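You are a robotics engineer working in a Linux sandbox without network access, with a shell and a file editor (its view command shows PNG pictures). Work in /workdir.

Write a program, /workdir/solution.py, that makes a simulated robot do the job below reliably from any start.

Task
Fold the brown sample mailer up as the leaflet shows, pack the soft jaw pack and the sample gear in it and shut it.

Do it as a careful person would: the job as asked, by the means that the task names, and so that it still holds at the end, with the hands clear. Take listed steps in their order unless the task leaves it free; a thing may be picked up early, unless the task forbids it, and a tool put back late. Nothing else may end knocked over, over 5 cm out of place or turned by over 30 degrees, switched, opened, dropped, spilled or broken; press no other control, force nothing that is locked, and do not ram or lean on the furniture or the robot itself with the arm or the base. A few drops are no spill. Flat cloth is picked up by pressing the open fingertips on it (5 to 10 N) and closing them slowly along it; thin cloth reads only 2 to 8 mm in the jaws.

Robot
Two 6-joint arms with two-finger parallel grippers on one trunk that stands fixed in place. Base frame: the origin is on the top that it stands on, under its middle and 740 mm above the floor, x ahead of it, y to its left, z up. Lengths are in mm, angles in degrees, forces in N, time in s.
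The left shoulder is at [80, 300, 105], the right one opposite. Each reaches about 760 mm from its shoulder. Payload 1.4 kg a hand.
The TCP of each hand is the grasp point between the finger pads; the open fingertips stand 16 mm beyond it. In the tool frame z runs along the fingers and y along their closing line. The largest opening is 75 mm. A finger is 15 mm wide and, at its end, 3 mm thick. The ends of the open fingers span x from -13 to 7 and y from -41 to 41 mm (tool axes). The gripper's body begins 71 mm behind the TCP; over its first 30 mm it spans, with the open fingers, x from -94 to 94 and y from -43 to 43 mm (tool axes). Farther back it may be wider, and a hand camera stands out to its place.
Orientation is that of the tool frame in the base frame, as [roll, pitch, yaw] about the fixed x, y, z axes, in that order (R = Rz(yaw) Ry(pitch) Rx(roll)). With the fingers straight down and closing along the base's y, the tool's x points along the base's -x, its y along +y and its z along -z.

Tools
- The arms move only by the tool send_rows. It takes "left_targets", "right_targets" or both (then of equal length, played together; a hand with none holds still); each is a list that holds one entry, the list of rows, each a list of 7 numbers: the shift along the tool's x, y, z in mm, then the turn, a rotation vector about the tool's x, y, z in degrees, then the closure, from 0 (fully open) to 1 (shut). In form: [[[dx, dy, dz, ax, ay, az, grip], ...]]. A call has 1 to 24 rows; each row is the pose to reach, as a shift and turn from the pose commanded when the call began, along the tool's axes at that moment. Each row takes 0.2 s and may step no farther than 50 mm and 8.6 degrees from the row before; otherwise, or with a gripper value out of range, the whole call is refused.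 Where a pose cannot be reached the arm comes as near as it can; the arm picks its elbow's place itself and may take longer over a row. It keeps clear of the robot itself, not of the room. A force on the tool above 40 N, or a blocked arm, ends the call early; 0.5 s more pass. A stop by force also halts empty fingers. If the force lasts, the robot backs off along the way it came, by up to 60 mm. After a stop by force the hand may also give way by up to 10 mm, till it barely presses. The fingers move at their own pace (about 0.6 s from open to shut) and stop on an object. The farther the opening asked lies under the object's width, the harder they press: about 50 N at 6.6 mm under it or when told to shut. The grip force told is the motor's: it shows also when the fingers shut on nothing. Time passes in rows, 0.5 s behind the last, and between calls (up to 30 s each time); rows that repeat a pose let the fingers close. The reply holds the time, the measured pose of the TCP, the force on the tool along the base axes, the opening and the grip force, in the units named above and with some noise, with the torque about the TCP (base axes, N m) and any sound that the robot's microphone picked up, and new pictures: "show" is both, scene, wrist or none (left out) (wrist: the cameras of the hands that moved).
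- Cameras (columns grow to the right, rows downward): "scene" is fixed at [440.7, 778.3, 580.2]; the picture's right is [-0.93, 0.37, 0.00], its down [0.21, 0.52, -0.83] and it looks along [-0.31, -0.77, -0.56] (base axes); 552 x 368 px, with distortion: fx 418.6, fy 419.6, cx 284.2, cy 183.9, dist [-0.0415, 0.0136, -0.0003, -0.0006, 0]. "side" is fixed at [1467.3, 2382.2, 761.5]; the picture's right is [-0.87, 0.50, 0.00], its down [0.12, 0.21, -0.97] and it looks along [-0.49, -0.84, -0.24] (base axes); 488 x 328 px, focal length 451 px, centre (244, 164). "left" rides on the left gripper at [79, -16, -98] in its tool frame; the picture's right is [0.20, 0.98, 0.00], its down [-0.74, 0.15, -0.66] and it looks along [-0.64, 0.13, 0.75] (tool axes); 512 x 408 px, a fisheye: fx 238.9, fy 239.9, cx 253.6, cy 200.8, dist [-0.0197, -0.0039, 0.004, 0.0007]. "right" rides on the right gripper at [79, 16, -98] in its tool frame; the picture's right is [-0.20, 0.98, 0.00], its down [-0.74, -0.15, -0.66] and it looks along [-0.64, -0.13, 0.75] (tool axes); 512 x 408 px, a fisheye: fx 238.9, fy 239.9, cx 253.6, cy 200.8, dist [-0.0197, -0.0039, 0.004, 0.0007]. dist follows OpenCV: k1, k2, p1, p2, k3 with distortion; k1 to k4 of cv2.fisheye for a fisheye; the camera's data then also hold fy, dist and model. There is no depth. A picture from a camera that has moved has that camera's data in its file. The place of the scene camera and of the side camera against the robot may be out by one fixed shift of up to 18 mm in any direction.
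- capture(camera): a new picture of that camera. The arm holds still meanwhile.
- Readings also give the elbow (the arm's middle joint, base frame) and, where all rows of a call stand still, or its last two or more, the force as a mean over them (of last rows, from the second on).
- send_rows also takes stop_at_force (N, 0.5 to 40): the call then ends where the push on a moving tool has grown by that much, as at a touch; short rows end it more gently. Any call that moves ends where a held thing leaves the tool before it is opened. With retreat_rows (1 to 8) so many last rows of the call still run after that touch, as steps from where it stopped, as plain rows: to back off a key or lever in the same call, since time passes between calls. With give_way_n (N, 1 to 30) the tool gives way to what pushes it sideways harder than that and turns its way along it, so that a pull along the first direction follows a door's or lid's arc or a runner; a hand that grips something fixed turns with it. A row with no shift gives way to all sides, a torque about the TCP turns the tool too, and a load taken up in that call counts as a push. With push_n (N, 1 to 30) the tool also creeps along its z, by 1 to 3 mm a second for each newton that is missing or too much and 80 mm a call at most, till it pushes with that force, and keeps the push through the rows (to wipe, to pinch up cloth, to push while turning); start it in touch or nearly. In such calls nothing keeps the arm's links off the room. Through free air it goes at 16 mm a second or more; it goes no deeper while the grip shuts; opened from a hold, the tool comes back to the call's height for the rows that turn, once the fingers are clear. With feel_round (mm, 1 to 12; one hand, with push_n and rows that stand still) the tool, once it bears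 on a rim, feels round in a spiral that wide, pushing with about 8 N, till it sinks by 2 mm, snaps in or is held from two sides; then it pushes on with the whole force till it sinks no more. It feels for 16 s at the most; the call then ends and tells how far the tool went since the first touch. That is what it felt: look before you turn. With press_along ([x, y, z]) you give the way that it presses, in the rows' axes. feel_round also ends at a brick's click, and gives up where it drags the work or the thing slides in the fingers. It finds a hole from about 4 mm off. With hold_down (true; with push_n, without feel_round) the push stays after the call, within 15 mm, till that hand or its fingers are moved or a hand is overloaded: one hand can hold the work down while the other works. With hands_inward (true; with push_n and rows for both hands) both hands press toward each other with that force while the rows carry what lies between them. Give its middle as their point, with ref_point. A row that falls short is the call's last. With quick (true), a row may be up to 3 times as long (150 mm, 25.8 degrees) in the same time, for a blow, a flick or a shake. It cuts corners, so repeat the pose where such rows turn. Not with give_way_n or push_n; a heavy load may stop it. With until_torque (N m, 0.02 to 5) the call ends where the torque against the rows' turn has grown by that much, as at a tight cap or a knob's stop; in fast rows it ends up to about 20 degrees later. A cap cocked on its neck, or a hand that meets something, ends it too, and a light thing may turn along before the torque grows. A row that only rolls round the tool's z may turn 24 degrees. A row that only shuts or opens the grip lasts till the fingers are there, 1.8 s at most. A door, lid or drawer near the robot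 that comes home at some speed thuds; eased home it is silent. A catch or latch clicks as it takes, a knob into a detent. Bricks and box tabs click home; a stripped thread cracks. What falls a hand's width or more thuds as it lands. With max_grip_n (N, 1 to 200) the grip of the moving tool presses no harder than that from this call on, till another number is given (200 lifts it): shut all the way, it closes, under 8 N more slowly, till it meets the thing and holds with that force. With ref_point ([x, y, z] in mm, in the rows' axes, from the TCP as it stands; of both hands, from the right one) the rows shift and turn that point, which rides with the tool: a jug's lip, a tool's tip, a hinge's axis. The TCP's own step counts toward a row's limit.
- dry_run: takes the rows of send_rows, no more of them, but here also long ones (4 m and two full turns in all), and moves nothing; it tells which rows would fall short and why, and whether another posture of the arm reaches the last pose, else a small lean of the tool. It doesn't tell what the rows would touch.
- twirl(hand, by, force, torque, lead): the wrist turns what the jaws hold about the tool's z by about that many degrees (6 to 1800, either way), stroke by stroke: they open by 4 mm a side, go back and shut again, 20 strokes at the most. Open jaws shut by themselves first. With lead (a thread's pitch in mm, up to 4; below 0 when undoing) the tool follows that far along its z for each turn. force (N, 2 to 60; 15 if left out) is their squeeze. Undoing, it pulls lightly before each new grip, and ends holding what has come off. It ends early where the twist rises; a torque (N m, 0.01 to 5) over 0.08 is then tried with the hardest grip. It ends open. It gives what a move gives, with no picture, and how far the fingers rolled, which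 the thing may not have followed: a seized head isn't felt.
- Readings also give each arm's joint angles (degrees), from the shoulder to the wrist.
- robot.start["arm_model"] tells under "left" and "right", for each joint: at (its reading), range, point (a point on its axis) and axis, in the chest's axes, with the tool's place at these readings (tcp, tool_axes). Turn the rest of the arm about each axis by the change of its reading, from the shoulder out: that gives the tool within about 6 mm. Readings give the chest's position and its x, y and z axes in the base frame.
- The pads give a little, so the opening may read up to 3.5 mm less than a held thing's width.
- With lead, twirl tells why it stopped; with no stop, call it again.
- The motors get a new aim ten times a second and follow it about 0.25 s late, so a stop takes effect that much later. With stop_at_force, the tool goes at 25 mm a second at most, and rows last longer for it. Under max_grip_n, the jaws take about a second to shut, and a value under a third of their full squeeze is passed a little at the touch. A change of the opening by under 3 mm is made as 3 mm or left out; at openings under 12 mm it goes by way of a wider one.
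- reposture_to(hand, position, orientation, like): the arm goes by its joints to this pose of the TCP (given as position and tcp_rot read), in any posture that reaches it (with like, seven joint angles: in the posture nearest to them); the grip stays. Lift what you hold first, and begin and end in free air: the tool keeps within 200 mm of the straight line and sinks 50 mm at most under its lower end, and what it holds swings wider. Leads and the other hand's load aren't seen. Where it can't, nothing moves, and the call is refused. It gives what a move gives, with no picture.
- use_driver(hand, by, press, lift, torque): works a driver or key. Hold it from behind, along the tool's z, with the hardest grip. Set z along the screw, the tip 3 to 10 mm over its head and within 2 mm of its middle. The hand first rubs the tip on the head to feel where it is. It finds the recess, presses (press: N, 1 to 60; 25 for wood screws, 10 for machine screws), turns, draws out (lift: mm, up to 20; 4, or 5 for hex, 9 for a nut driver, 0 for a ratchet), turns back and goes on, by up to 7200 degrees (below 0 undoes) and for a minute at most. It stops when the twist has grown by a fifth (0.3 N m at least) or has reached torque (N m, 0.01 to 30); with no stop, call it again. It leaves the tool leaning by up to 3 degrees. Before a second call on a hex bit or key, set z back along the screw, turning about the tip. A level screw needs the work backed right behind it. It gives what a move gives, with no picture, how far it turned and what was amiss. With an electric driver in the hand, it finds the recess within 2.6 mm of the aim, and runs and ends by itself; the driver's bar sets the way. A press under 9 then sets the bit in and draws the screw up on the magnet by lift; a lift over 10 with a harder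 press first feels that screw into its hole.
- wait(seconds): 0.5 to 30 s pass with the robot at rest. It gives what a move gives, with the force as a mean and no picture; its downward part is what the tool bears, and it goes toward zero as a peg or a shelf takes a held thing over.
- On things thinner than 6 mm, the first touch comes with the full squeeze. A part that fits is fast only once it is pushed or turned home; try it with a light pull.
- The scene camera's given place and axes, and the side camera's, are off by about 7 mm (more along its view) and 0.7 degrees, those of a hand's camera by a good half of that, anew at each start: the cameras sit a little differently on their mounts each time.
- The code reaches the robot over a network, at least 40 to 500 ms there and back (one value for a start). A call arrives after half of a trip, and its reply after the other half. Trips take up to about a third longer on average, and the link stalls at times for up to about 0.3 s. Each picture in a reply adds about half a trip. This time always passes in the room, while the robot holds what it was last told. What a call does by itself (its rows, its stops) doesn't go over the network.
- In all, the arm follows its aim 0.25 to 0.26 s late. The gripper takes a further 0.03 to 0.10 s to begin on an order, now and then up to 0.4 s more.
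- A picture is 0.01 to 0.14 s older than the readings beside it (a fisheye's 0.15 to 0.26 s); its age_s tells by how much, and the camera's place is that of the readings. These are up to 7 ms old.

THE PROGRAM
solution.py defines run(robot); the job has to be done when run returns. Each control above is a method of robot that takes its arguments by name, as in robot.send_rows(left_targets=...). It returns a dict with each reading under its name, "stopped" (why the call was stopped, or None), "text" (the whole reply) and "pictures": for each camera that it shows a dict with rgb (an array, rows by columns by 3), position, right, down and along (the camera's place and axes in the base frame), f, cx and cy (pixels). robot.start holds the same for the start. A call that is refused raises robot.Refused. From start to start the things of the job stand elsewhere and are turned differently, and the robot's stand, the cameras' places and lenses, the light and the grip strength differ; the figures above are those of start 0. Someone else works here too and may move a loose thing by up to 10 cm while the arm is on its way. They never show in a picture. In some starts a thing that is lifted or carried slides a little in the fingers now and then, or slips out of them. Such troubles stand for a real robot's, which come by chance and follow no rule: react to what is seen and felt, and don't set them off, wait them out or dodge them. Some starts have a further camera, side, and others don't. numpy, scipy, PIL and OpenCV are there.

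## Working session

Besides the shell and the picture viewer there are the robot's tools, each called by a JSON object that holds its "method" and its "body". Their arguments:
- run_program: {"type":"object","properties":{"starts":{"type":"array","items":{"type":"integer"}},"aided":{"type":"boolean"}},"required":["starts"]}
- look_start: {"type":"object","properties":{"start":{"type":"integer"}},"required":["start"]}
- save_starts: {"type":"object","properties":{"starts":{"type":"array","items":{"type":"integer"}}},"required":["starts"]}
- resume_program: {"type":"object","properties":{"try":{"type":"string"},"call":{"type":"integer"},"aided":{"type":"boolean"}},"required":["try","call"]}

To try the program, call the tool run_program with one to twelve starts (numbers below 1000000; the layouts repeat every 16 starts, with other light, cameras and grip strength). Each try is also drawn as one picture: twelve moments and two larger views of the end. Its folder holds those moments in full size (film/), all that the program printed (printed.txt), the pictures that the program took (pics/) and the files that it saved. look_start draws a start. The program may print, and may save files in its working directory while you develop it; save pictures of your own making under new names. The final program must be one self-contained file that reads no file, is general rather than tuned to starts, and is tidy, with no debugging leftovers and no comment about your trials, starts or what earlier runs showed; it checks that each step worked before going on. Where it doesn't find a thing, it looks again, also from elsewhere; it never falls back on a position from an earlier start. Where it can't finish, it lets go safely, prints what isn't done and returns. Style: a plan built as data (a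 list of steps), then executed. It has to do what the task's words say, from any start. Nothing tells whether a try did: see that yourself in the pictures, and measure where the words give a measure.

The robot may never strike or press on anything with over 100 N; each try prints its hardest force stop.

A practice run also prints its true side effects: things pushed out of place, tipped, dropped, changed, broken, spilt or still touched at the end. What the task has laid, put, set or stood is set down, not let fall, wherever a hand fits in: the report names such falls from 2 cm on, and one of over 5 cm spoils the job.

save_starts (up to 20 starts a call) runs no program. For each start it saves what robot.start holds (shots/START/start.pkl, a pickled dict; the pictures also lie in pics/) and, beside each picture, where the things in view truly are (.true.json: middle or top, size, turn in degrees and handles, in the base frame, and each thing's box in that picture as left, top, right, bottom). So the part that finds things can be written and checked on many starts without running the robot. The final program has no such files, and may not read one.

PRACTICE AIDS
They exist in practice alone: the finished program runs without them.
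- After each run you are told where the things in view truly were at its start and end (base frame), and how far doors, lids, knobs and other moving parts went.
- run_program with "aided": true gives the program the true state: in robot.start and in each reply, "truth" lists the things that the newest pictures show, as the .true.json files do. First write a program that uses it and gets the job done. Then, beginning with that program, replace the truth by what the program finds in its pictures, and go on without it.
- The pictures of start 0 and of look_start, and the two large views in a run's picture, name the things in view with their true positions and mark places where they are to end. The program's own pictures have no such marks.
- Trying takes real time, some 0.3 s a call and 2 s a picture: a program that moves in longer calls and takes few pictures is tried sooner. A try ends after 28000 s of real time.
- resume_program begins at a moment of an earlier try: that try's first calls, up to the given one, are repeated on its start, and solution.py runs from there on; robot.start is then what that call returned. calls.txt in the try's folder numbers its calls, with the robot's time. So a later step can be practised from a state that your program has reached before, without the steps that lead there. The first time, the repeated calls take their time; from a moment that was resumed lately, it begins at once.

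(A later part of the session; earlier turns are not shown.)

View /workdir/pics/leaf0.png

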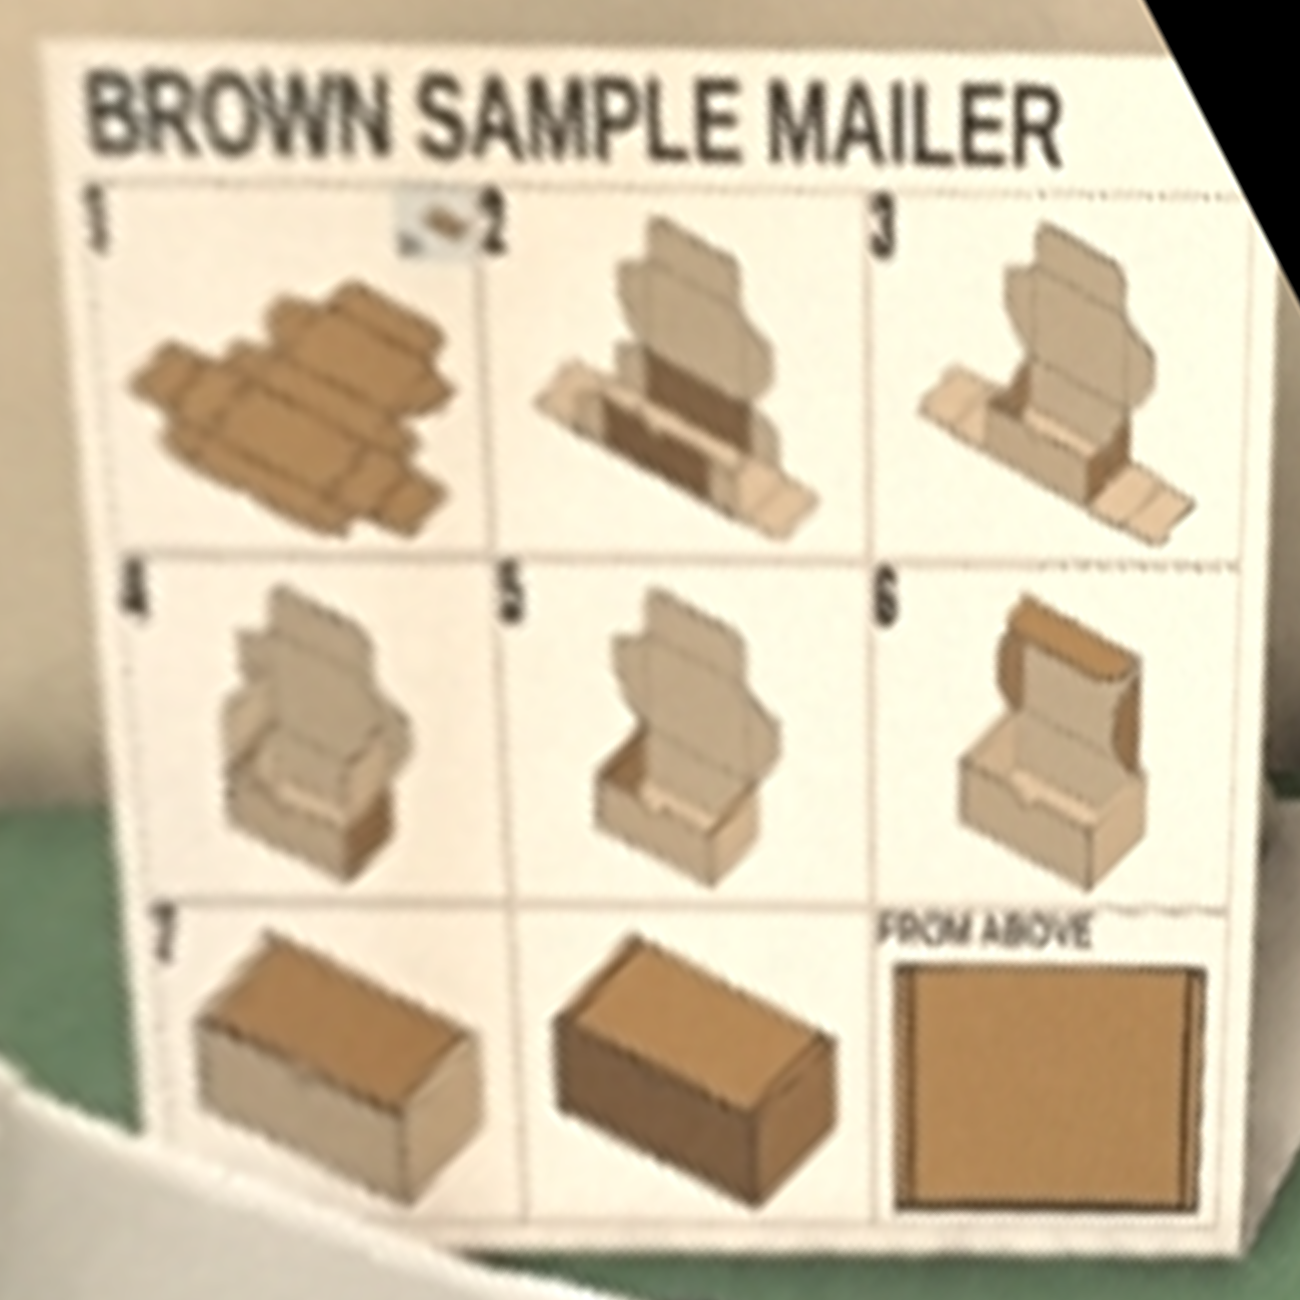

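View /workdir/pics/s10.png

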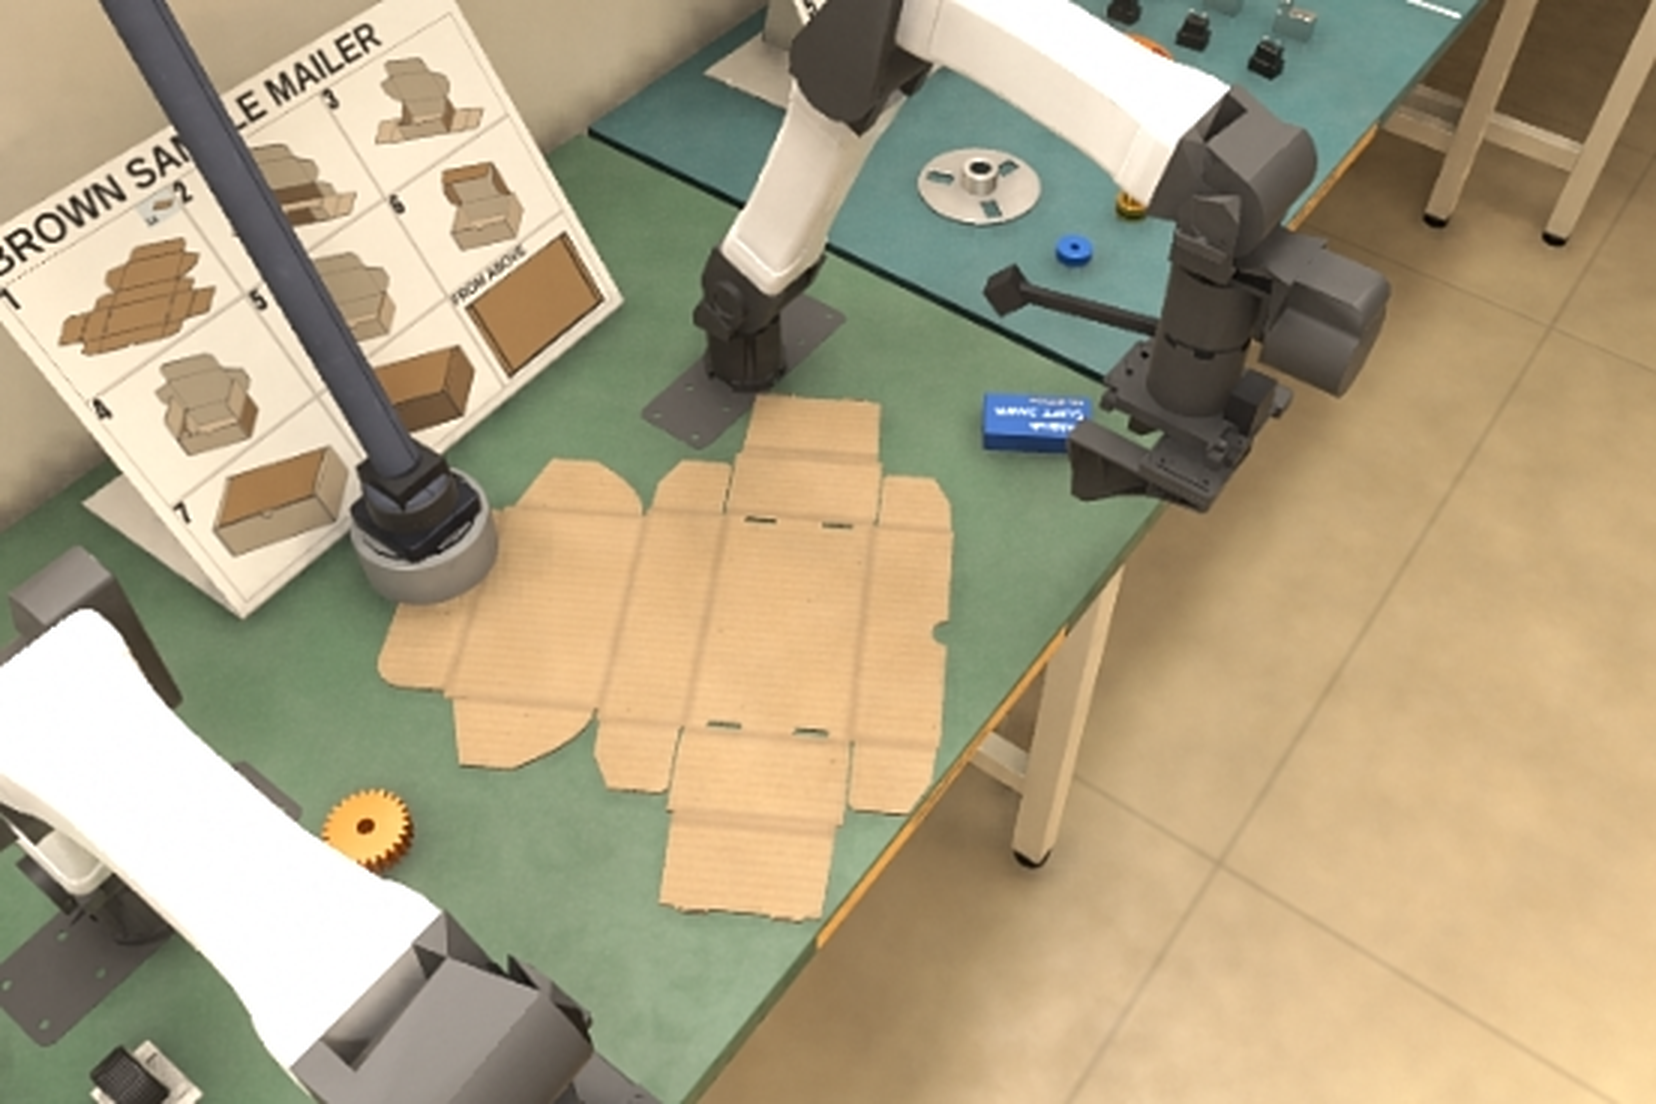

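```bash
cd /workdir; pip list 2>/dev/null; which gcc g++ cc; python3 -c "
import pickle
s=pickle.load(open('shots/0/start.pkl','rb'))
for k,v in s['pictures'].items(): print(k,{a:(b if a!='rgb' else (b.shape,b.dtype)) for a,b in v.items()})
for i in range(16):
    s=pickle.load(open(f'shots/{i}/start.pkl','rb'))
    print(i,s['left_tcp_rot'],s['right_tcp_rot'],s['left_joint angles'],s['pictures']['left']['f'],s['pictures']['left']['cx'],s['pictures']['left']['cy'],s['pictures']['left']['dist'],s['pictures']['scene'].get('model'))
"
```

```text
scene {'position': array([440.7, 778.3, 580.2]), 'right': array([-0.929 ,  0.3702,  0.    ]), 'down': array([ 0.2086,  0.5235, -0.8261]), 'along': array([-0.3058, -0.7674, -0.5635]), 'f': 418.6, 'cx': 284.2, 'cy': 183.9, 'fy': 419.6, 'dist': array([-0.0415,  0.0136, -0.0003, -0.0006,  0.    ]), 'model': 'radial', 'age_s': 0.021, 'rgb': ((368, 552, 3), dtype('uint8'))}
right {'position': array([ 322.1, -280.3,  221.6]), 'right': array([ 0.2028,  0.9792, -0.0015]), 'down': array([ 0.757 , -0.1558,  0.6345]), 'along': array([ 0.6211, -0.1298, -0.7728]), 'f': 238.9, 'cx': 253.6, 'cy': 200.8, 'fy': 239.9, 'dist': array([-0.0197, -0.0039,  0.004 ,  0.0007]), 'model': 'fisheye', 'age_s': 0.235, 'rgb': ((408, 512, 3), dtype('uint8'))}
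left {'position': array([321.4, 281.2, 214.5]), 'right': array([-2.012e-01,  9.795e-01,  1.000e-04]), 'down': array([0.751 , 0.1542, 0.6421]), 'along': array([ 0.6289,  0.1293, -0.7667]), 'f': 238.9, 'cx': 253.6, 'cy': 200.8, 'fy': 239.9, 'dist': array([-0.0197, -0.0039,  0.004 ,  0.0007]), 'model': 'fisheye', 'age_s': 0.247, 'rgb': ((408, 512, 3), dtype('uint8'))}
side {'position': array([1467.3, 2382.2,  761.5]), 'right': array([-0.8657,  0.5006,  0.    ]), 'down': array([ 0.1207,  0.2087, -0.9705]), 'along': array([-0.4858, -0.8402, -0.2411]), 'f': 450.6, 'cx': 244.0, 'cy': 164.0, 'age_s': 0.041, 'rgb': ((328, 488, 3), dtype('uint8'))}
0 [-179.8, -1.1, -180.0] [179.7, -1.6, -179.9] [0.4, 25.7, 0.0, 75.7, 79.7, 89.8, 0.3] 238.9 253.6 200.8 [-0.0197 -0.0039  0.004   0.0007] radial
1 [179.3, -0.2, -179.8] [179.8, -1.7, -180.0] [-62.2, 21.2, 0.0, 82.1, 76.2, 90.5, -62.0] 238.9 253.6 200.8 [-0.0197 -0.0039  0.004   0.0007] radial
2 [179.3, -0.1, -180.0] [179.7, -1.9, 179.9] [-51.4, 3.1, 0.0, 103.8, 72.6, 90.5, -51.5] 238.9 253.6 200.8 [-0.0197 -0.0039  0.004   0.0007] radial
3 [-179.8, -1.8, -179.9] [179.8, -1.5, 179.9] [0.4, 25.7, 0.0, 74.8, 81.4, 89.8, 0.4] 238.9 253.6 200.8 [-0.0197 -0.0039  0.004   0.0007] radial
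4 [-179.8, -1.7, 179.9] [179.8, -2.2, -180.0] [0.4, 25.7, 0.0, 75.6, 80.3, 89.8, 0.3] 238.9 253.6 200.8 [-0.0197 -0.0039  0.004   0.0007] radial
5 [-179.7, -1.4, -180.0] [179.8, -1.0, 180.0] [0.4, 26.2, 0.0, 71.2, 84.1, 89.7, 0.4] 238.9 253.6 200.8 [-0.0197 -0.0039  0.004   0.0007] radial
6 [-179.8, -1.9, -180.0] [179.9, -1.2, -179.9] [0.4, 26.1, 0.0, 72.0, 83.8, 89.8, 0.4] 238.9 253.6 200.8 [-0.0197 -0.0039  0.004   0.0007] radial
7 [-179.8, -1.2, 180.0] [179.8, -1.6, -179.9] [0.4, 25.7, 0.0, 75.8, 79.7, 89.8, 0.3] 238.9 253.6 200.8 [-0.0197 -0.0039  0.004   0.0007] radial
8 [179.2, -0.2, -179.8] [179.9, -1.8, 179.9] [-47.7, 4.0, 0.0, 103.3, 72.3, 90.7, -47.5] 238.9 253.6 200.8 [-0.0197 -0.0039  0.004   0.0007] radial
9 [-179.8, -1.3, 179.9] [179.8, -1.8, 179.9] [0.4, 25.7, 0.0, 75.6, 79.9, 89.7, 0.3] 238.9 253.6 200.8 [-0.0197 -0.0039  0.004   0.0007] radial
10 [-179.8, -1.6, 180.0] [179.8, -1.6, 180.0] [0.4, 25.8, 0.0, 75.6, 80.2, 89.8, 0.4] 238.9 253.6 200.8 [-0.0197 -0.0039  0.004   0.0007] radial
11 [-179.8, -1.3, 179.9] [179.9, -1.7, 179.9] [0.4, 25.8, 0.0, 75.7, 79.9, 89.8, 0.3] 238.9 253.6 200.8 [-0.0197 -0.0039  0.004   0.0007] radial
12 [-179.8, -1.1, 180.0] [179.8, -1.8, 179.9] [0.4, 25.7, 0.0, 75.6, 79.8, 89.8, 0.4] 238.9 253.6 200.8 [-0.0197 -0.0039  0.004   0.0007] radial
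13 [-179.9, -1.1, -179.9] [179.8, -1.8, -180.0] [0.4, 25.6, 0.0, 75.8, 79.6, 89.9, 0.4] 238.9 253.6 200.8 [-0.0197 -0.0039  0.004   0.0007] radial
14 [-179.8, -1.5, 180.0] [179.8, -1.5, 180.0] [0.4, 25.8, 0.0, 75.6, 80.1, 89.8, 0.4] 238.9 253.6 200.8 [-0.0197 -0.0039  0.004   0.0007] radial
15 [179.5, -0.2, 179.9] [179.7, -1.1, -179.9] [-51.3, 3.1, 0.0, 101.1, 75.5, 90.5, -51.4] 238.9 253.6 200.8 [-0.0197 -0.0039  0.004   0.0007] radialwhich: no gcc in (/usr/local/sbin:/usr/local/bin:/usr/sbin:/usr/bin:/sbin:/bin)
which: no g++ in (/usr/local/sbin:/usr/local/bin:/usr/sbin:/usr/bin:/sbin:/bin)
which: no cc in (/usr/local/sbin:/usr/local/bin:/usr/sbin:/usr/bin:/sbin:/bin)
```

```bash
cd /workdir; python3 -c "
import pkgutil
print([m.name for m in pkgutil.iter_modules() if 'site-packages' in str(m.module_finder)])
import cv2,scipy,numpy;print(cv2.__version__,scipy.__version__,numpy.__version__)"
mkdir -p src tools; cat > src/kin.py <<'EOF'
import numpy as np
from scipy.spatial.transform import Rotation as Rot

SIDES = ("left", "right")
SIGN = {"left": 1.0, "right": -1.0}


def rot(axis, deg):
    axis = np.asarray(axis, float)
    return Rot.from_rotvec(axis / np.linalg.norm(axis) * np.radians(deg)).as_matrix()


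def pose(R=np.eye(3), p=(0, 0, 0)):
    T = np.eye(4)
    T[:3, :3], T[:3, 3] = R, p
    return T


def rpy(R):
    return Rot.from_matrix(R[:3, :3]).as_euler("xyz", degrees=True)


def from_rpy(p, angles):
    return pose(Rot.from_euler("xyz", angles, degrees=True).as_matrix(), p)


X, Y, Z = np.eye(3)
LO = np.array([-148, -88, 2, -88, 2, -118.0])
HI = np.array([173, 118, 175, 88, 178, 118.0])


def fk(side, q, links=False):
    s = SIGN[side]
    T = pose(rot(Z, -s * q[0]), (60, 300 * s, 105)) @ pose(rot(Y, q[1]), (20, 0, 0))
    P = [T]
    T = T @ pose(rot(Y, q[2]), (0, 0, 264)); P.append(T)
    T = T @ pose(rot(Y, q[3]), (-60, 0, 245)); P.append(T)
    T = T @ pose(rot(X, -s * (q[4] - 90)), (0, 0, 74)); P.append(T)
    T = T @ pose(rot(Z, -s * q[5])); P.append(T)
    T = T @ pose(p=(44, 0, 166.3))
    return (T, P) if links else T


def ik(side, T):
    s = SIGN[side]
    W = T[:3, 3] - T[:3, :3] @ (44, 0, 166.3) - (60, 300 * s, 105)
    yaw = np.degrees(np.arctan2(W[1], W[0]))
    R = rot(Z, -yaw) @ T[:3, :3]
    pitch = np.degrees(np.arctan2(R[0, 2], R[2, 2])) % 360
    swing = -np.degrees(np.arcsin(R[1, 2]))
    Q = (rot(Y, pitch) @ rot(X, swing)).T @ R
    roll = np.degrees(np.arctan2(Q[1, 0], Q[0, 0]))
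    r = np.hypot(W[0], W[1]) - 20 - 74 * np.sin(np.radians(pitch))
    h = W[2] - 74 * np.cos(np.radians(pitch))
    a, b = 264.0, np.hypot(245, 60)
    c = (r * r + h * h - a * a - b * b) / (2 * a * b)
    if abs(c) > 1:
        return None
    bend = np.arccos(c)
    q2 = np.degrees(np.arctan2(r, h) - np.arctan2(b * np.sin(bend), a + b * np.cos(bend)))
    q3 = np.degrees(bend + np.arctan2(60, 245))
    return np.array([-s * yaw, q2, q3, pitch - q2 - q3, 90 - s * swing, -s * roll])
EOF
cd src; python3 -c "
from kin import *
import pickle
np.set_printoptions(precision=2,suppress=True)
for i in (0,1,15):
    s=pickle.load(open(f'../shots/{i}/start.pkl','rb'))
    for side in SIDES:
        q=np.delete(s[side+'_joint angles'],2)
        T=fk(side,q); print(T[:3,3],s[side+'_position'],rpy(T),s[side+'_tcp_rot'],q,ik(side,T))
"
```

```text
['OpenGL', 'PIL', 'absl', 'etils', 'fsspec', 'glfw', 'importlib_resources', 'mujoco', 'numpy', 'scipy', 'typing_extensions', 'zipp']
4.12.0 1.16.1 2.3.5
[397.89 296.83 113.87] [398.1, 296.9, 114.0] [-179.81   -1.1   179.9 ] [-179.8, -1.1, -180.0] [ 0.4 25.7 75.7 79.7 89.8  0.3] [ 0.4 25.7 75.7 79.7 89.8  0.3]
[ 397.43 -296.54  121.2 ] [397.6, -296.6, 121.1] [ 179.71   -1.6  -179.9 ] [179.7, -1.6, -179.9] [ 0.4 26.2 73.4 82.  89.7  0.3] [ 0.4 26.2 73.4 82.  89.7  0.3]
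[187.19 627.64 113.04] [187.0, 627.6, 113.0] [ 179.32   -0.21 -179.8 ] [179.3, -0.2, -179.8] [-62.2  21.2  82.1  76.2  90.5 -62. ] [-62.2  21.2  82.1  76.2  90.5 -62. ]
[ 397.02 -297.35  121.29] [396.9, -297.3, 121.1] [179.81  -1.7  179.9 ] [179.8, -1.7, -180.0] [ 0.3 26.2 73.4 82.1 89.8  0.4] [ 0.3 26.2 73.4 82.1 89.8  0.4]
[194.79 525.56 126.55] [195.0, 525.5, 126.6] [179.45  -0.2  179.9 ] [179.5, -0.2, 179.9] [-51.3   3.1 101.1  75.5  90.5 -51.4] [-51.3   3.1 101.1  75.5  90.5 -51.4]
[ 399.4  -296.53  126.71] [399.4, -296.9, 126.9] [ 179.71   -1.1  -179.9 ] [179.7, -1.1, -179.9] [ 0.4 26.3 71.9 82.9 89.7  0.3] [ 0.4 26.3 71.9 82.9 89.7  0.3]
```

```bash
cd /workdir/src; python3 -c "
from kin import *
np.set_printoptions(precision=1,suppress=True)
C=np.array([440.7,778.3,580.2]);r=np.array([-0.929,0.3702,0]);d=np.array([0.2086,0.5235,-0.8261]);a=np.cross(r,d)
for dist in (330,):
  for ang in range(0,360,15):
    z=np.cos(np.radians(ang))*r+np.sin(np.radians(ang))*d
    ok=[]
    for ro in range(0,360,45):
        x=np.cos(np.radians(ro))*a+np.sin(np.radians(ro))*np.cross(z,a)
        T=pose(np.c_[x,np.cross(z,x),z],C+dist*a+50*z)
        q=ik('left',T)
        if q is not None and (q>LO+2).all() and (q<HI-2).all(): ok.append(ro); qq=q
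    if ok: print(ang,ok,qq)
"
```

```text
105 [135, 270] [-46.1   5.2  56.5  81.2  88.  108.1]
120 [90, 135, 270, 315] [-50.8  11.9  48.   79.4  70.7  60.3]
135 [0, 45, 90, 135, 270, 315] [-54.9   8.4  59.1  69.2  53.4  58.8]
150 [0, 45, 90, 135, 270, 315] [-57.6   6.8  68.2  58.4  37.   59.7]
165 [0, 45, 90, 135, 270, 315] [-58.8   5.6  78.   41.6  21.7  66.5]
180 [0, 45, 90, 135, 315] [-58.7   3.3  96.5  -9.8   9.6 100.7]
```

```bash
cd /workdir; cat > src/dev.py <<'EOF'
import pickle, time
np.set_printoptions(precision=1, suppress=True, linewidth=200)
LOG = []


class Dev:
    def __init__(self, robot):
        self.r = robot
        self.last = robot.start
        self.cmd = {}
        self.grip = {s: 1 - robot.start[s + "_gripper_width"] / 75 for s in SIDES}
        self.grip = {s: float(np.clip(g, 0, 1)) for s, g in self.grip.items()}
        self.n = 0

    def note(self, rep, tag=""):
        self.n += 1
        d = dict(self.last); d.pop("pictures", None); d.pop("truth", None); d.update(rep)
        self.last = d
        LOG.append((self.n, tag, {s: T.copy() for s, T in self.cmd.items()}, d))
        return d

    def now(self, s):
        return from_rpy(self.last[s + "_position"], self.last[s + "_tcp_rot"])

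    def sync(self, s, T=None):
        T = self.now(s) if T is None else T
        self.cmd[s] = T
        return self.note(self.r.reposture_to(hand=s, position=[float(v) for v in T[:3, 3]], orientation=[float(v) for v in rpy(T)]), "sync")

    def rows(self, paths, tag="", **kw):
        n = max(len(p) for p in paths.values())
        for i in range(0, n, 24):
            args = {}
            for s, p in paths.items():
                p = (list(p) + [p[-1]] * n)[i:min(n, i + 24)]
                inv = np.linalg.inv(self.cmd[s])
                rows = []
                for T, g in p:
                    D = inv @ T
                    rows.append([float(v) for v in (*D[:3, 3], *np.degrees(Rot.from_matrix(D[:3, :3]).as_rotvec()), g)])
                args[s + "_targets"] = [rows]
                self.cmd[s], self.grip[s] = p[-1]
            k = dict(kw)
            if i + 24 < n: k.pop("show", None)
            rep = self.note(self.r.send_rows(**args, **k), tag)
            if rep["stopped"]:
                print("STOPPED", tag, rep["stopped"])
                break
        return rep

    def line(self, s, T, g=None, mm=30, deg=7, A=None):
        A = self.cmd[s] if A is None else A
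        g = self.grip[s] if g is None else g
        rv = Rot.from_matrix(A[:3, :3].T @ T[:3, :3]).as_rotvec()
        n = max(1, int(np.ceil(max(np.linalg.norm(T[:3, 3] - A[:3, 3]) / mm, np.degrees(np.linalg.norm(rv)) / deg))))
        return [(pose(A[:3, :3] @ Rot.from_rotvec(rv * k / n).as_matrix(), A[:3, 3] + (T[:3, 3] - A[:3, 3]) * k / n), g) for k in range(1, n + 1)]

    def joint(self, s, T, g=None):
        g = self.grip[s] if g is None else g
        a, b = ik(s, self.cmd[s]), ik(s, T)
        n = 1
        while True:
            P = [fk(s, a + (b - a) * k / n) for k in range(n + 1)]
            if all(np.linalg.norm(u[:3, 3] - v[:3, 3]) < 40 and Rot.from_matrix(u[:3, :3].T @ v[:3, :3]).magnitude() < np.radians(8) for u, v in zip(P, P[1:])):
                return [(p, g) for p in P[1:]]
            n += 1

    def go(self, s, T, g=None, mm=30, deg=7, tag="", **kw):
        return self.rows({s: self.line(s, T, g, mm, deg)}, tag, **kw)

    def goj(self, s, T, g=None, tag="", **kw):
        return self.rows({s: self.joint(s, T, g)}, tag, **kw)

    def cap(self, cam, tag=""):
        return self.note(self.r.capture(camera=cam), tag)

    def err(self, s):
        D = self.now(s)
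        C = self.cmd[s]
        return D[:3, 3] - C[:3, 3], np.degrees(Rot.from_matrix(D[:3, :3] @ C[:3, :3].T).as_rotvec())

    def say(self, s, tag=""):
        e = self.err(s)
        print(self.n, tag, s, "t", self.last["time"], "pos", np.array(self.last[s + "_position"]), "err", e[0], e[1], "F", np.array(self.last[s + "_contact_force"]), "w", self.last[s + "_gripper_width"], "dq", np.delete(self.last[s + "_joint angles"], 2) - ik(s, self.cmd[s]))

    def save(self):
        pickle.dump(LOG, open("log.pkl", "wb"))


def down(p, yaw=0.0):
    """Fingers straight down; yaw: the way the camera looks."""
    return pose(rot(Z, yaw) @ rot(Y, 180), p)
EOF
cat > src/e1.py <<'EOF'
def run(robot):
    d = Dev(robot)
    print(robot.start.keys())
    try:
        for s in SIDES:
            rep = d.sync(s); print(rep["text"]); d.say(s)
        C=np.array([440.7,778.3,580.2]);r=np.array([-0.929,0.3702,0]);dn=np.array([0.2086,0.5235,-0.8261]);a=np.cross(r,dn)
        z=np.cos(np.radians(150))*r+np.sin(np.radians(150))*dn
        for ro in (270,315,0,45,90):
            x=np.cos(np.radians(ro))*a+np.sin(np.radians(ro))*np.cross(z,a)
            T=pose(np.c_[x,np.cross(z,x),z],C+330*a+70*z)
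            d.goj("left",T,0); d.say("left")
            rep=d.cap("scene","g%d"%ro)
            if ro in (0,90):
                d.go("left",T,1); d.go("left",T,1); d.cap("scene","gshut%d"%ro); rep=d.cap("left","own")
        print(rep["text"]); print(rep.keys()); print(rep["truth"])
        for p,yaw in (((230,-100,130),90),((230,60,130),90),((250,-40,130),0),((110,-60,130),60),((200,-100,130),135)):
            T=down(p,yaw); print(ik("right",T))
            rep=d.goj("right",T,0); d.say("right"); d.cap("right","look")
        print(rep["text"])
        d.goj("right",down((300,-300,130),0))
        d.goj("left",down((300,300,140),0))
        for p,yaw in (((200,200,130),-90),((200,50,130),-90),((220,100,130),-135)):
            T=down(p,yaw); print(ik("left",T))
            rep=d.goj("left",T,0); d.say("left"); d.cap("left","look")
        print(robot.dry_run(left_targets=[[[0,0,-200,0,0,0,0]]])["text"])
    finally:
        d.save()
EOF
cat > tools/mk.sh <<'EOF'
#!/bin/bash
# usage: mk.sh a b c -> solution.py from src/a.py src/b.py ...
cd /workdir; : > solution.py
for f in "$@"; do cat src/$f.py >> solution.py; printf '\n\n' >> solution.py; done
python3 -m py_compile solution.py
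EOF
chmod +x tools/mk.sh; tools/mk.sh kin dev e1; cd src; python3 -c "
from kin import *
np.set_printoptions(precision=1,suppress=True)
exec(open('dev.py').read())
for p,yaw in (((230,-100,130),90),((230,60,130),90),((250,-40,130),0),((110,-60,130),60),((200,-100,130),135)): print(ik('right',down(p,yaw)))
for p,yaw in (((200,200,130),-90),((200,50,130),-90),((220,100,130),-135)): print(ik('left',down(p,yaw)))
"
```

```text
[ 55.1   5.5  97.7  76.8  90.  -34.9]
[ 67.2  41.6  46.5  91.9  90.  -22.8]
[48.  17.2 83.6 79.2 90.  48. ]
[ 75.5   3.3 100.1  76.6  90.   15.5]
[ 64.8  -3.6 107.   76.7  90.  -70.2]
[ 45.8 -15.6 116.9  78.8  90.  -44.2]
[ 64.5  11.7  90.5  77.8  90.  -25.5]
[ 60.9  -1.7 105.1  76.6  90.  -74.1]
```

```bash
cd /workdir; sed -i 's/((230,60,130),90)/((230,20,130),90)/; s/((110,-60,130),60)/((140,-60,130),75)/' src/e1.py; tools/mk.sh kin dev e1
```

```text
(no output)
```

{"method": "run_program", "body": {"starts": [0], "aided": true}}

```text
start 0: the program ran to its end; ended at 44 s after 39 calls; force stops 0; side effects: none; picture: runs/002_start0/film.png
truly, at the start (base frame, mm): brown sample mailer middle [209.0, 88.0, 2.0], turned 106.0 degrees; soft jaw pack middle [246.0, 379.0, 10.0], turned -64.0 degrees; brown sample mailer inside top [206.0, 87.0, 3.0], turned 106.0 degrees; sample gear middle [109.0, -145.0, 9.0], turned -9.0 degrees; thumb nut middle [315.0, -388.0, 7.0], turned 90.0 degrees; brown sample mailer right front ear middle [258.0, 227.0, 2.0], turned to -0.0 degrees (shut 90.0, open 0.0); thumb nut middle [250.0, -388.0, 7.0], turned 90.0 degrees; brown sample mailer front wall middle [293.0, 112.0, 2.0], turned to 0.0 degrees (shut 90.0, open 0.0); saddle clamp middle [255.0, -468.0, 8.0], turned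 97.0 degrees; brown sample mailer right wall top middle [164.0, 245.0, 2.0], turned to 0.0 degrees (shut 90.0, open 0.0); brown sample mailer right outer wall middle [173.0, 212.0, 2.0], turned to -0.0 degrees (shut 90.0, open 0.0); ribbed hand grip middle [165.0, -379.0, 24.0], turned 90.0 degrees; brown sample mailer left inner wall middle [264.0, -100.0, 2.0], turned to 0.0 degrees (shut 90.0, open 0.0); brown sample mailer right inner wall middle [155.0, 276.0, 2.0], turned to 0.0 degrees (shut 90.0, open 0.0); knob holder middle [165.0, -378.0, 4.0], turned 90.0 degrees; brown sample mailer left wall top middle [255.0, -68.0, 2.0], turned to 0.0 degrees (shut 90.0, open 0.0)
truly, at the end (base frame, mm): brown sample mailer middle [209.0, 88.0, 2.0], turned 106.0 degrees; soft jaw pack middle [246.0, 379.0, 10.0], turned -64.0 degrees; brown sample mailer inside top [206.0, 87.0, 3.0], turned 106.0 degrees; sample gear middle [109.0, -145.0, 9.0], turned -9.0 degrees; brown sample mailer front wall middle [293.0, 112.0, 2.0], turned to 0.0 degrees (shut 90.0, open 0.0); thumb nut middle [315.0, -388.0, 7.0], turned 90.0 degrees; thumb nut middle [250.0, -388.0, 7.0], turned 90.0 degrees; brown sample mailer back wall middle [126.0, 64.0, 2.0], turned to -0.0 degrees (shut 90.0, open 0.0); brown sample mailer right outer wall middle [173.0, 212.0, 2.0], turned to -0.0 degrees (shut 90.0, open 0.0); brown sample mailer right front ear middle [258.0, 227.0, 2.0], turned to -0.0 degrees (shut 90.0, open 0.0); ribbed hand grip middle [165.0, -379.0, 24.0], turned 90.0 degrees; brown sample mailer left outer wall middle [245.0, -36.0, 2.0], turned to -0.0 degrees (shut 90.0, open 0.0); brown sample mailer right back ear middle [94.0, 179.0, 2.0], turned to 0.0 degrees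 (shut 90.0, open 0.0); brown sample mailer right wall top middle [164.0, 245.0, 2.0], turned to 0.0 degrees (shut 90.0, open 0.0); brown sample mailer left front ear middle [325.0, -3.0, 2.0], turned to -0.0 degrees (shut 90.0, open 0.0); knob holder middle [165.0, -378.0, 4.0], turned 90.0 degrees
truly, parts that move: brown sample mailer right front ear turns from 90 (shut) to 0 (open) degrees: -0 at the start, -0 to -0 on the way, -0 at the end; brown sample mailer front wall turns from 90 (shut) to 0 (open) degrees: 0 at the start, 0 to 0 on the way, 0 at the end; brown sample mailer right wall top turns from 90 (shut) to 0 (open) degrees: 0 at the start, 0 to 0 on the way, 0 at the end; brown sample mailer right outer wall turns from 90 (shut) to 0 (open) degrees: -0 at the start, -0 to -0 on the way, -0 at the end; brown sample mailer left inner wall turns from 90 (shut) to 0 (open) degrees: 0 at the start, 0 to 0 on the way, 0 at the end; brown sample mailer right inner wall turns from 90 (shut) to 0 (open) degrees: 0 at the start, 0 to 0 on the way, 0 at the end; brown sample mailer left wall top turns from 90 (shut) to 0 (open) degrees: 0 at the start, 0 to 0 on the way, 0 at the end; brown sample mailer left outer wall turns from 90 (shut) to 0 (open) degrees: -0 at the start, -0 to -0 on the way, -0 at the end
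], 'now': 0.0, 'shut_open': [90.0, 0.0]}, {'name': 'chuck piston', 'centre': [220.0, 675.0, 19.0], 'size': [30.0, 30.0, 37.0], 'yaw': 90.0, 'tilt': 0, 'foot_top_z': [0.0, 37.0]}]
[ 55.1   5.5  97.7  76.8  90.  -34.9]
21  right t 21.3 pos [229.1 -98.8 129.9] err [-0.9  1.2 -0.1] [-0.2  0.1 -0.1] F [ 1.1  1.8 -0.5] w 75.0 dq [ 0.3  0.3 -0.2  0.2  0.1  0.5]
[ 65.   30.   65.3  84.6  90.  -25. ]
23  right t 22.7 pos [229.7  19.2 130.2] err [-0.3 -0.8  0.2] [ 0.2 -0.   0. ] F [-1.  -3.2 -1.1] w 75.0 dq [-0.1 -0.4  0.6 -0.3 -0.1  0. ]
[48.  17.2 83.6 79.2 90.  48. ]
25  right t 25.8 pos [250.7 -39.7 129.8] err [ 0.7  0.3 -0.2] [-0.3  0.3  0.3] F [-1.2 -0.3 -0.9] w 75.0 dq [-0.1  0.5 -0.5  0.4  0.  -0.4]
[72.1  5.4 97.8 76.8 90.  -2.9]
27  right t 28.4 pos [140.4 -59.6 130.4] err [0.4 0.4 0.4] [-0.1  0.2 -0.1] F [0.6 1.2 0.4] w 75.0 dq [-0.2  0.2 -0.3  0.2 -0.2 -0.1]
[ 64.8  -3.6 107.   76.7  90.  -70.2]
29  right t 30.6 pos [199.6 -98.3 130.4] err [-0.4  1.7  0.4] [-0.1  0.1 -0.1] F [-0.5  0.3  0.2] w 75.0 dq [ 0.2  0.4 -0.5  0.1 -0.1  0.3]
time: 30.6
left_position: [403.6, 520.5, 365.2]
left_tcp_rot: [126.6, 45.8, 114.5]
left_contact_force: [0.8, -0.9, -0.1]
left_torque: [0.01, 0.01, -0.03]
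left_gripper_width: 0.0
left_grasp_force: 33.6
left_joint angles: [-44.5, -0.8, 0.0, 71.3, 53.9, 47.4, -62.9]
left_elbow: [72.0, 311.0, 368.9]
right_position: [199.6, -98.3, 130.4]
right_tcp_rot: [179.9, 0.0, -45.1]
right_contact_force: [-0.5, 0.3, 0.2]
right_torque: [-0.06, -0.03, -0.04]
right_gripper_width: 75.0
right_grasp_force: 0.1
right_joint angles: [65.0, -3.2, 0.0, 106.5, 76.8, 89.9, -69.9]
right_elbow: [61.9, -295.2, 369.1]
right joints allow a turn about the tool's z of: [200.0, -40.0]
chest position: [0.1, 0.0, 104.8]
chest axes: [[1.0, 0.0, 0.0], [0.0, 1.0, 0.0], [0.0, 0.0, 1.0]]
[ 45.8 -15.6 116.9  78.8  90.  -44.2]
33  left t 40.8 pos [200.9 199.3 130.2] err [ 0.9 -0.7  0.2] [-0.1  0.1  0.4] F [ 1.  -0.8  0.7] w 74.4 dq [-0.3  0.3 -0.3 -0.1 -0.2  0.1]
[ 64.5  11.7  90.5  77.8  90.  -25.5]
35  left t 42.4 pos [199.8  51.  128.2] err [-0.2  1.  -1.8] [-0.1  0.4  0.1] F [-0.9  2.3 -1.7] w 74.4 dq [-0.2 -0.2  0.6 -0.4 -0.4 -0.1]
[ 60.9  -1.7 105.1  76.6  90.  -74.1]
37  left t 44.3 pos [220.1 100.2 130.1] err [0.1 0.2 0.1] [0.4 0.1 0.1] F [ 1.1 -1.4  1.4] w 74.4 dq [-0.1  0.4 -0.3  0.4  0.   0. ]
left hand would fall short: row 1 (row 1: joint 4 at its end (1 is at the shoulder); short by 151.0 mm and 0.0 degrees; no clear posture reaches the last pose from here)
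```

```bash
cd /workdir; ls runs/002_start0 runs/002_start0/pics; grep -v "^\[{" runs/002_start0/printed.txt | cut -c1-260 | grep -v "^left_\|^right_\|^chest" | head -40; head -12 runs/002_start0/calls.txt | cut -c1-200
```

```text
runs/002_start0:
calls.txt
film
film.png
log.pkl
pics
printed.txt
solution.py

runs/002_start0/pics:
000_left.json
000_left.png
000_right.json
000_right.png
000_scene.json
000_scene.png
000_side.json
000_side.png
005_scene.json
005_scene.png
007_scene.json
007_scene.png
009_scene.json
009_scene.png
012_scene.json
012_scene.png
013_left.json
013_left.png
015_scene.json
015_scene.png
017_scene.json
017_scene.png
020_scene.json
020_scene.png
021_left.json
021_left.png
023_right.json
023_right.png
025_right.json
025_right.png
028_right.json
028_right.png
030_right.json
030_right.png
032_right.json
032_right.png
038_left.json
038_left.png
040_left.json
040_left.png
042_left.json
042_left.png
dict_keys(['stopped', 'text', 'time', 'left_position', 'left_tcp_rot', 'left_contact_force', 'left_torque', 'left_gripper_width', 'left_grasp_force', 'left_joint angles', 'left_elbow', 'right_position', 'right_tcp_rot', 'right_contact_force', 'right_torque', '
time: 0.8
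1  left t 0.8 pos [398.1 296.7 113.9] err [ 0.  -0.2 -0.1] [-0.  -0.  -0.1] F [ 1.   0.6 -0.3] w 75.0 dq [ 0.  -0.1  0.1 -0.1  0.  -0.1]
time: 1.5
2  right t 1.5 pos [ 397.6 -296.2  121. ] err [0.  0.2 0. ] [0. 0. 0.] F [0.1 0.2 0.1] w 75.0 dq [-0. -0.  0.  0.  0. -0.]
3  left t 6.7 pos [403.  521.1 363.2] err [-0.4  0.2 -2.1] [ 0.1  0.2 -0.3] F [-0.5 -0.4 -0.6] w 75.0 dq [-0.1  0.2  0.   0.3 -0.1 -0.7]
5  left t 8.6 pos [402.9 520.8 366. ] err [-0.5 -0.1  0.7] [-0.3 -0.   0.3] F [-0.1 -0.2 -0.7] w 75.0 dq [-0.1 -0.2  0.3 -0.3 -0.1  0.5]
7  left t 10.4 pos [402.4 521.  366.8] err [-1.   0.1  1.5] [-0.1 -0.2  0.3] F [0.3 1.6 1.3] w 75.0 dq [-0.2 -0.3  0.4 -0.4 -0.1  0.3]
13  left t 14.3 pos [403.6 522.5 365.2] err [ 0.2  1.6 -0.1] [-0.2  0.1 -0.1] F [-1.  -1.2 -2.2] w 75.0 dq [-0.2  0.7 -1.   0.7 -0.4 -0.2]
15  left t 16.1 pos [403.6 521.5 364.5] err [ 0.2  0.6 -0.8] [-0.3  0.2  0.2] F [-0.7 -0.4  0.7] w 75.0 dq [ 0.   0.2 -0.1  0.1  0.2  0.3]
taken
dict_keys(['stopped', 'text', 'time', 'left_position', 'left_tcp_rot', 'left_contact_force', 'left_torque', 'left_gripper_width', 'left_grasp_force', 'left_joint angles', 'left_elbow', 'right_position', 'right_tcp_rot', 'right_contact_force', 'right_torque', '
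[ 55.1   5.5  97.7  76.8  90.  -34.9]
21  right t 21.3 pos [229.1 -98.8 129.9] err [-0.9  1.2 -0.1] [-0.2  0.1 -0.1] F [ 1.1  1.8 -0.5] w 75.0 dq [ 0.3  0.3 -0.2  0.2  0.1  0.5]
[ 65.   30.   65.3  84.6  90.  -25. ]
23  right t 22.7 pos [229.7  19.2 130.2] err [-0.3 -0.8  0.2] [ 0.2 -0.   0. ] F [-1.  -3.2 -1.1] w 75.0 dq [-0.1 -0.4  0.6 -0.3 -0.1  0. ]
[48.  17.2 83.6 79.2 90.  48. ]
25  right t 25.8 pos [250.7 -39.7 129.8] err [ 0.7  0.3 -0.2] [-0.3  0.3  0.3] F [-1.2 -0.3 -0.9] w 75.0 dq [-0.1  0.5 -0.5  0.4  0.  -0.4]
[72.1  5.4 97.8 76.8 90.  -2.9]
27  right t 28.4 pos [140.4 -59.6 130.4] err [0.4 0.4 0.4] [-0.1  0.2 -0.1] F [0.6 1.2 0.4] w 75.0 dq [-0.2  0.2 -0.3  0.2 -0.2 -0.1]
[ 64.8  -3.6 107.   76.7  90.  -70.2]
29  right t 30.6 pos [199.6 -98.3 130.4] err [-0.4  1.7  0.4] [-0.1  0.1 -0.1] F [-0.5  0.3  0.2] w 75.0 dq [ 0.2  0.4 -0.5  0.1 -0.1  0.3]
time: 30.6
right joints allow a turn about the tool's z of: [200.0, -40.0]
[ 45.8 -15.6 116.9  78.8  90.  -44.2]
33  left t 40.8 pos [200.9 199.3 130.2] err [ 0.9 -0.7  0.2] [-0.1  0.1  0.4] F [ 1.  -0.8  0.7] w 74.4 dq [-0.3  0.3 -0.3 -0.1 -0.2  0.1]
[ 64.5  11.7  90.5  77.8  90.  -25.5]
35  left t 42.4 pos [199.8  51.  128.2] err [-0.2  1.  -1.8] [-0.1  0.4  0.1] F [-0.9  2.3 -1.7] w 74.4 dq [-0.2 -0.2  0.6 -0.4 -0.4 -0.1]
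[ 60.9  -1.7 105.1  76.6  90.  -74.1]
37  left t 44.3 pos [220.1 100.2 130.1] err [0.1 0.2 0.1] [0.4 0.1 0.1] F [ 1.1 -1.4  1.4] w 74.4 dq [-0.1  0.4 -0.3  0.4  0.   0. ]
left hand would fall short: row 1 (row 1: joint 4 at its end (1 is at the shoulder); short by 151.0 mm and 0.0 degrees; no clear posture reaches the last pose from here)
1 0.8 s reposture_to
2 1.5 s reposture_to
3 6.7 s send_rows
4 6.8 s capture
5 8.6 s send_rows
6 8.6 s capture
7 10.4 s send_rows
8 10.4 s capture
9 11.6 s send_rows
10 12.4 s send_rows
11 12.4 s capture
12 12.5 s capture
```

```bash
cd /workdir; cat > tools/mont.py <<'EOF'
import sys
from PIL import Image, ImageDraw
out,cols,scale=sys.argv[1],int(sys.argv[2]),float(sys.argv[3])
fs=sys.argv[4:]
crop=None
if fs[0].startswith('crop='): crop=tuple(map(int,fs[0][5:].split(','))); fs=fs[1:]
ims=[Image.open(f).convert('RGB') for f in fs]
if crop: ims=[i.crop(crop) for i in ims]
ims=[i.resize((int(i.width*scale),int(i.height*scale)),Image.LANCZOS) for i in ims]
w=max(i.width for i in ims);h=max(i.height for i in ims)
W=Image.new('RGB',(w*cols,h*((len(ims)+cols-1)//cols)))
for k,(i,f) in enumerate(zip(ims,fs)):
    ImageDraw.Draw(i).text((3,3),f.split('/')[-1][:-4],fill=(255,255,0))
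    W.paste(i,(w*(k%cols),h*(k//cols)))
W.save(out)
EOF
P=runs/002_start0/pics; python3 tools/mont.py pics/m.png 3 1.7 crop=120,0,500,320 $P/0{05,07,09,12,15,17,20}_scene.png $P/013_left.png; python3 tools/mont.py pics/m2.png 3 1.2 $P/0{23,25,28,30,32}_right.png $P/0{38,40,42}_left.png
```

```text
(no output)
```

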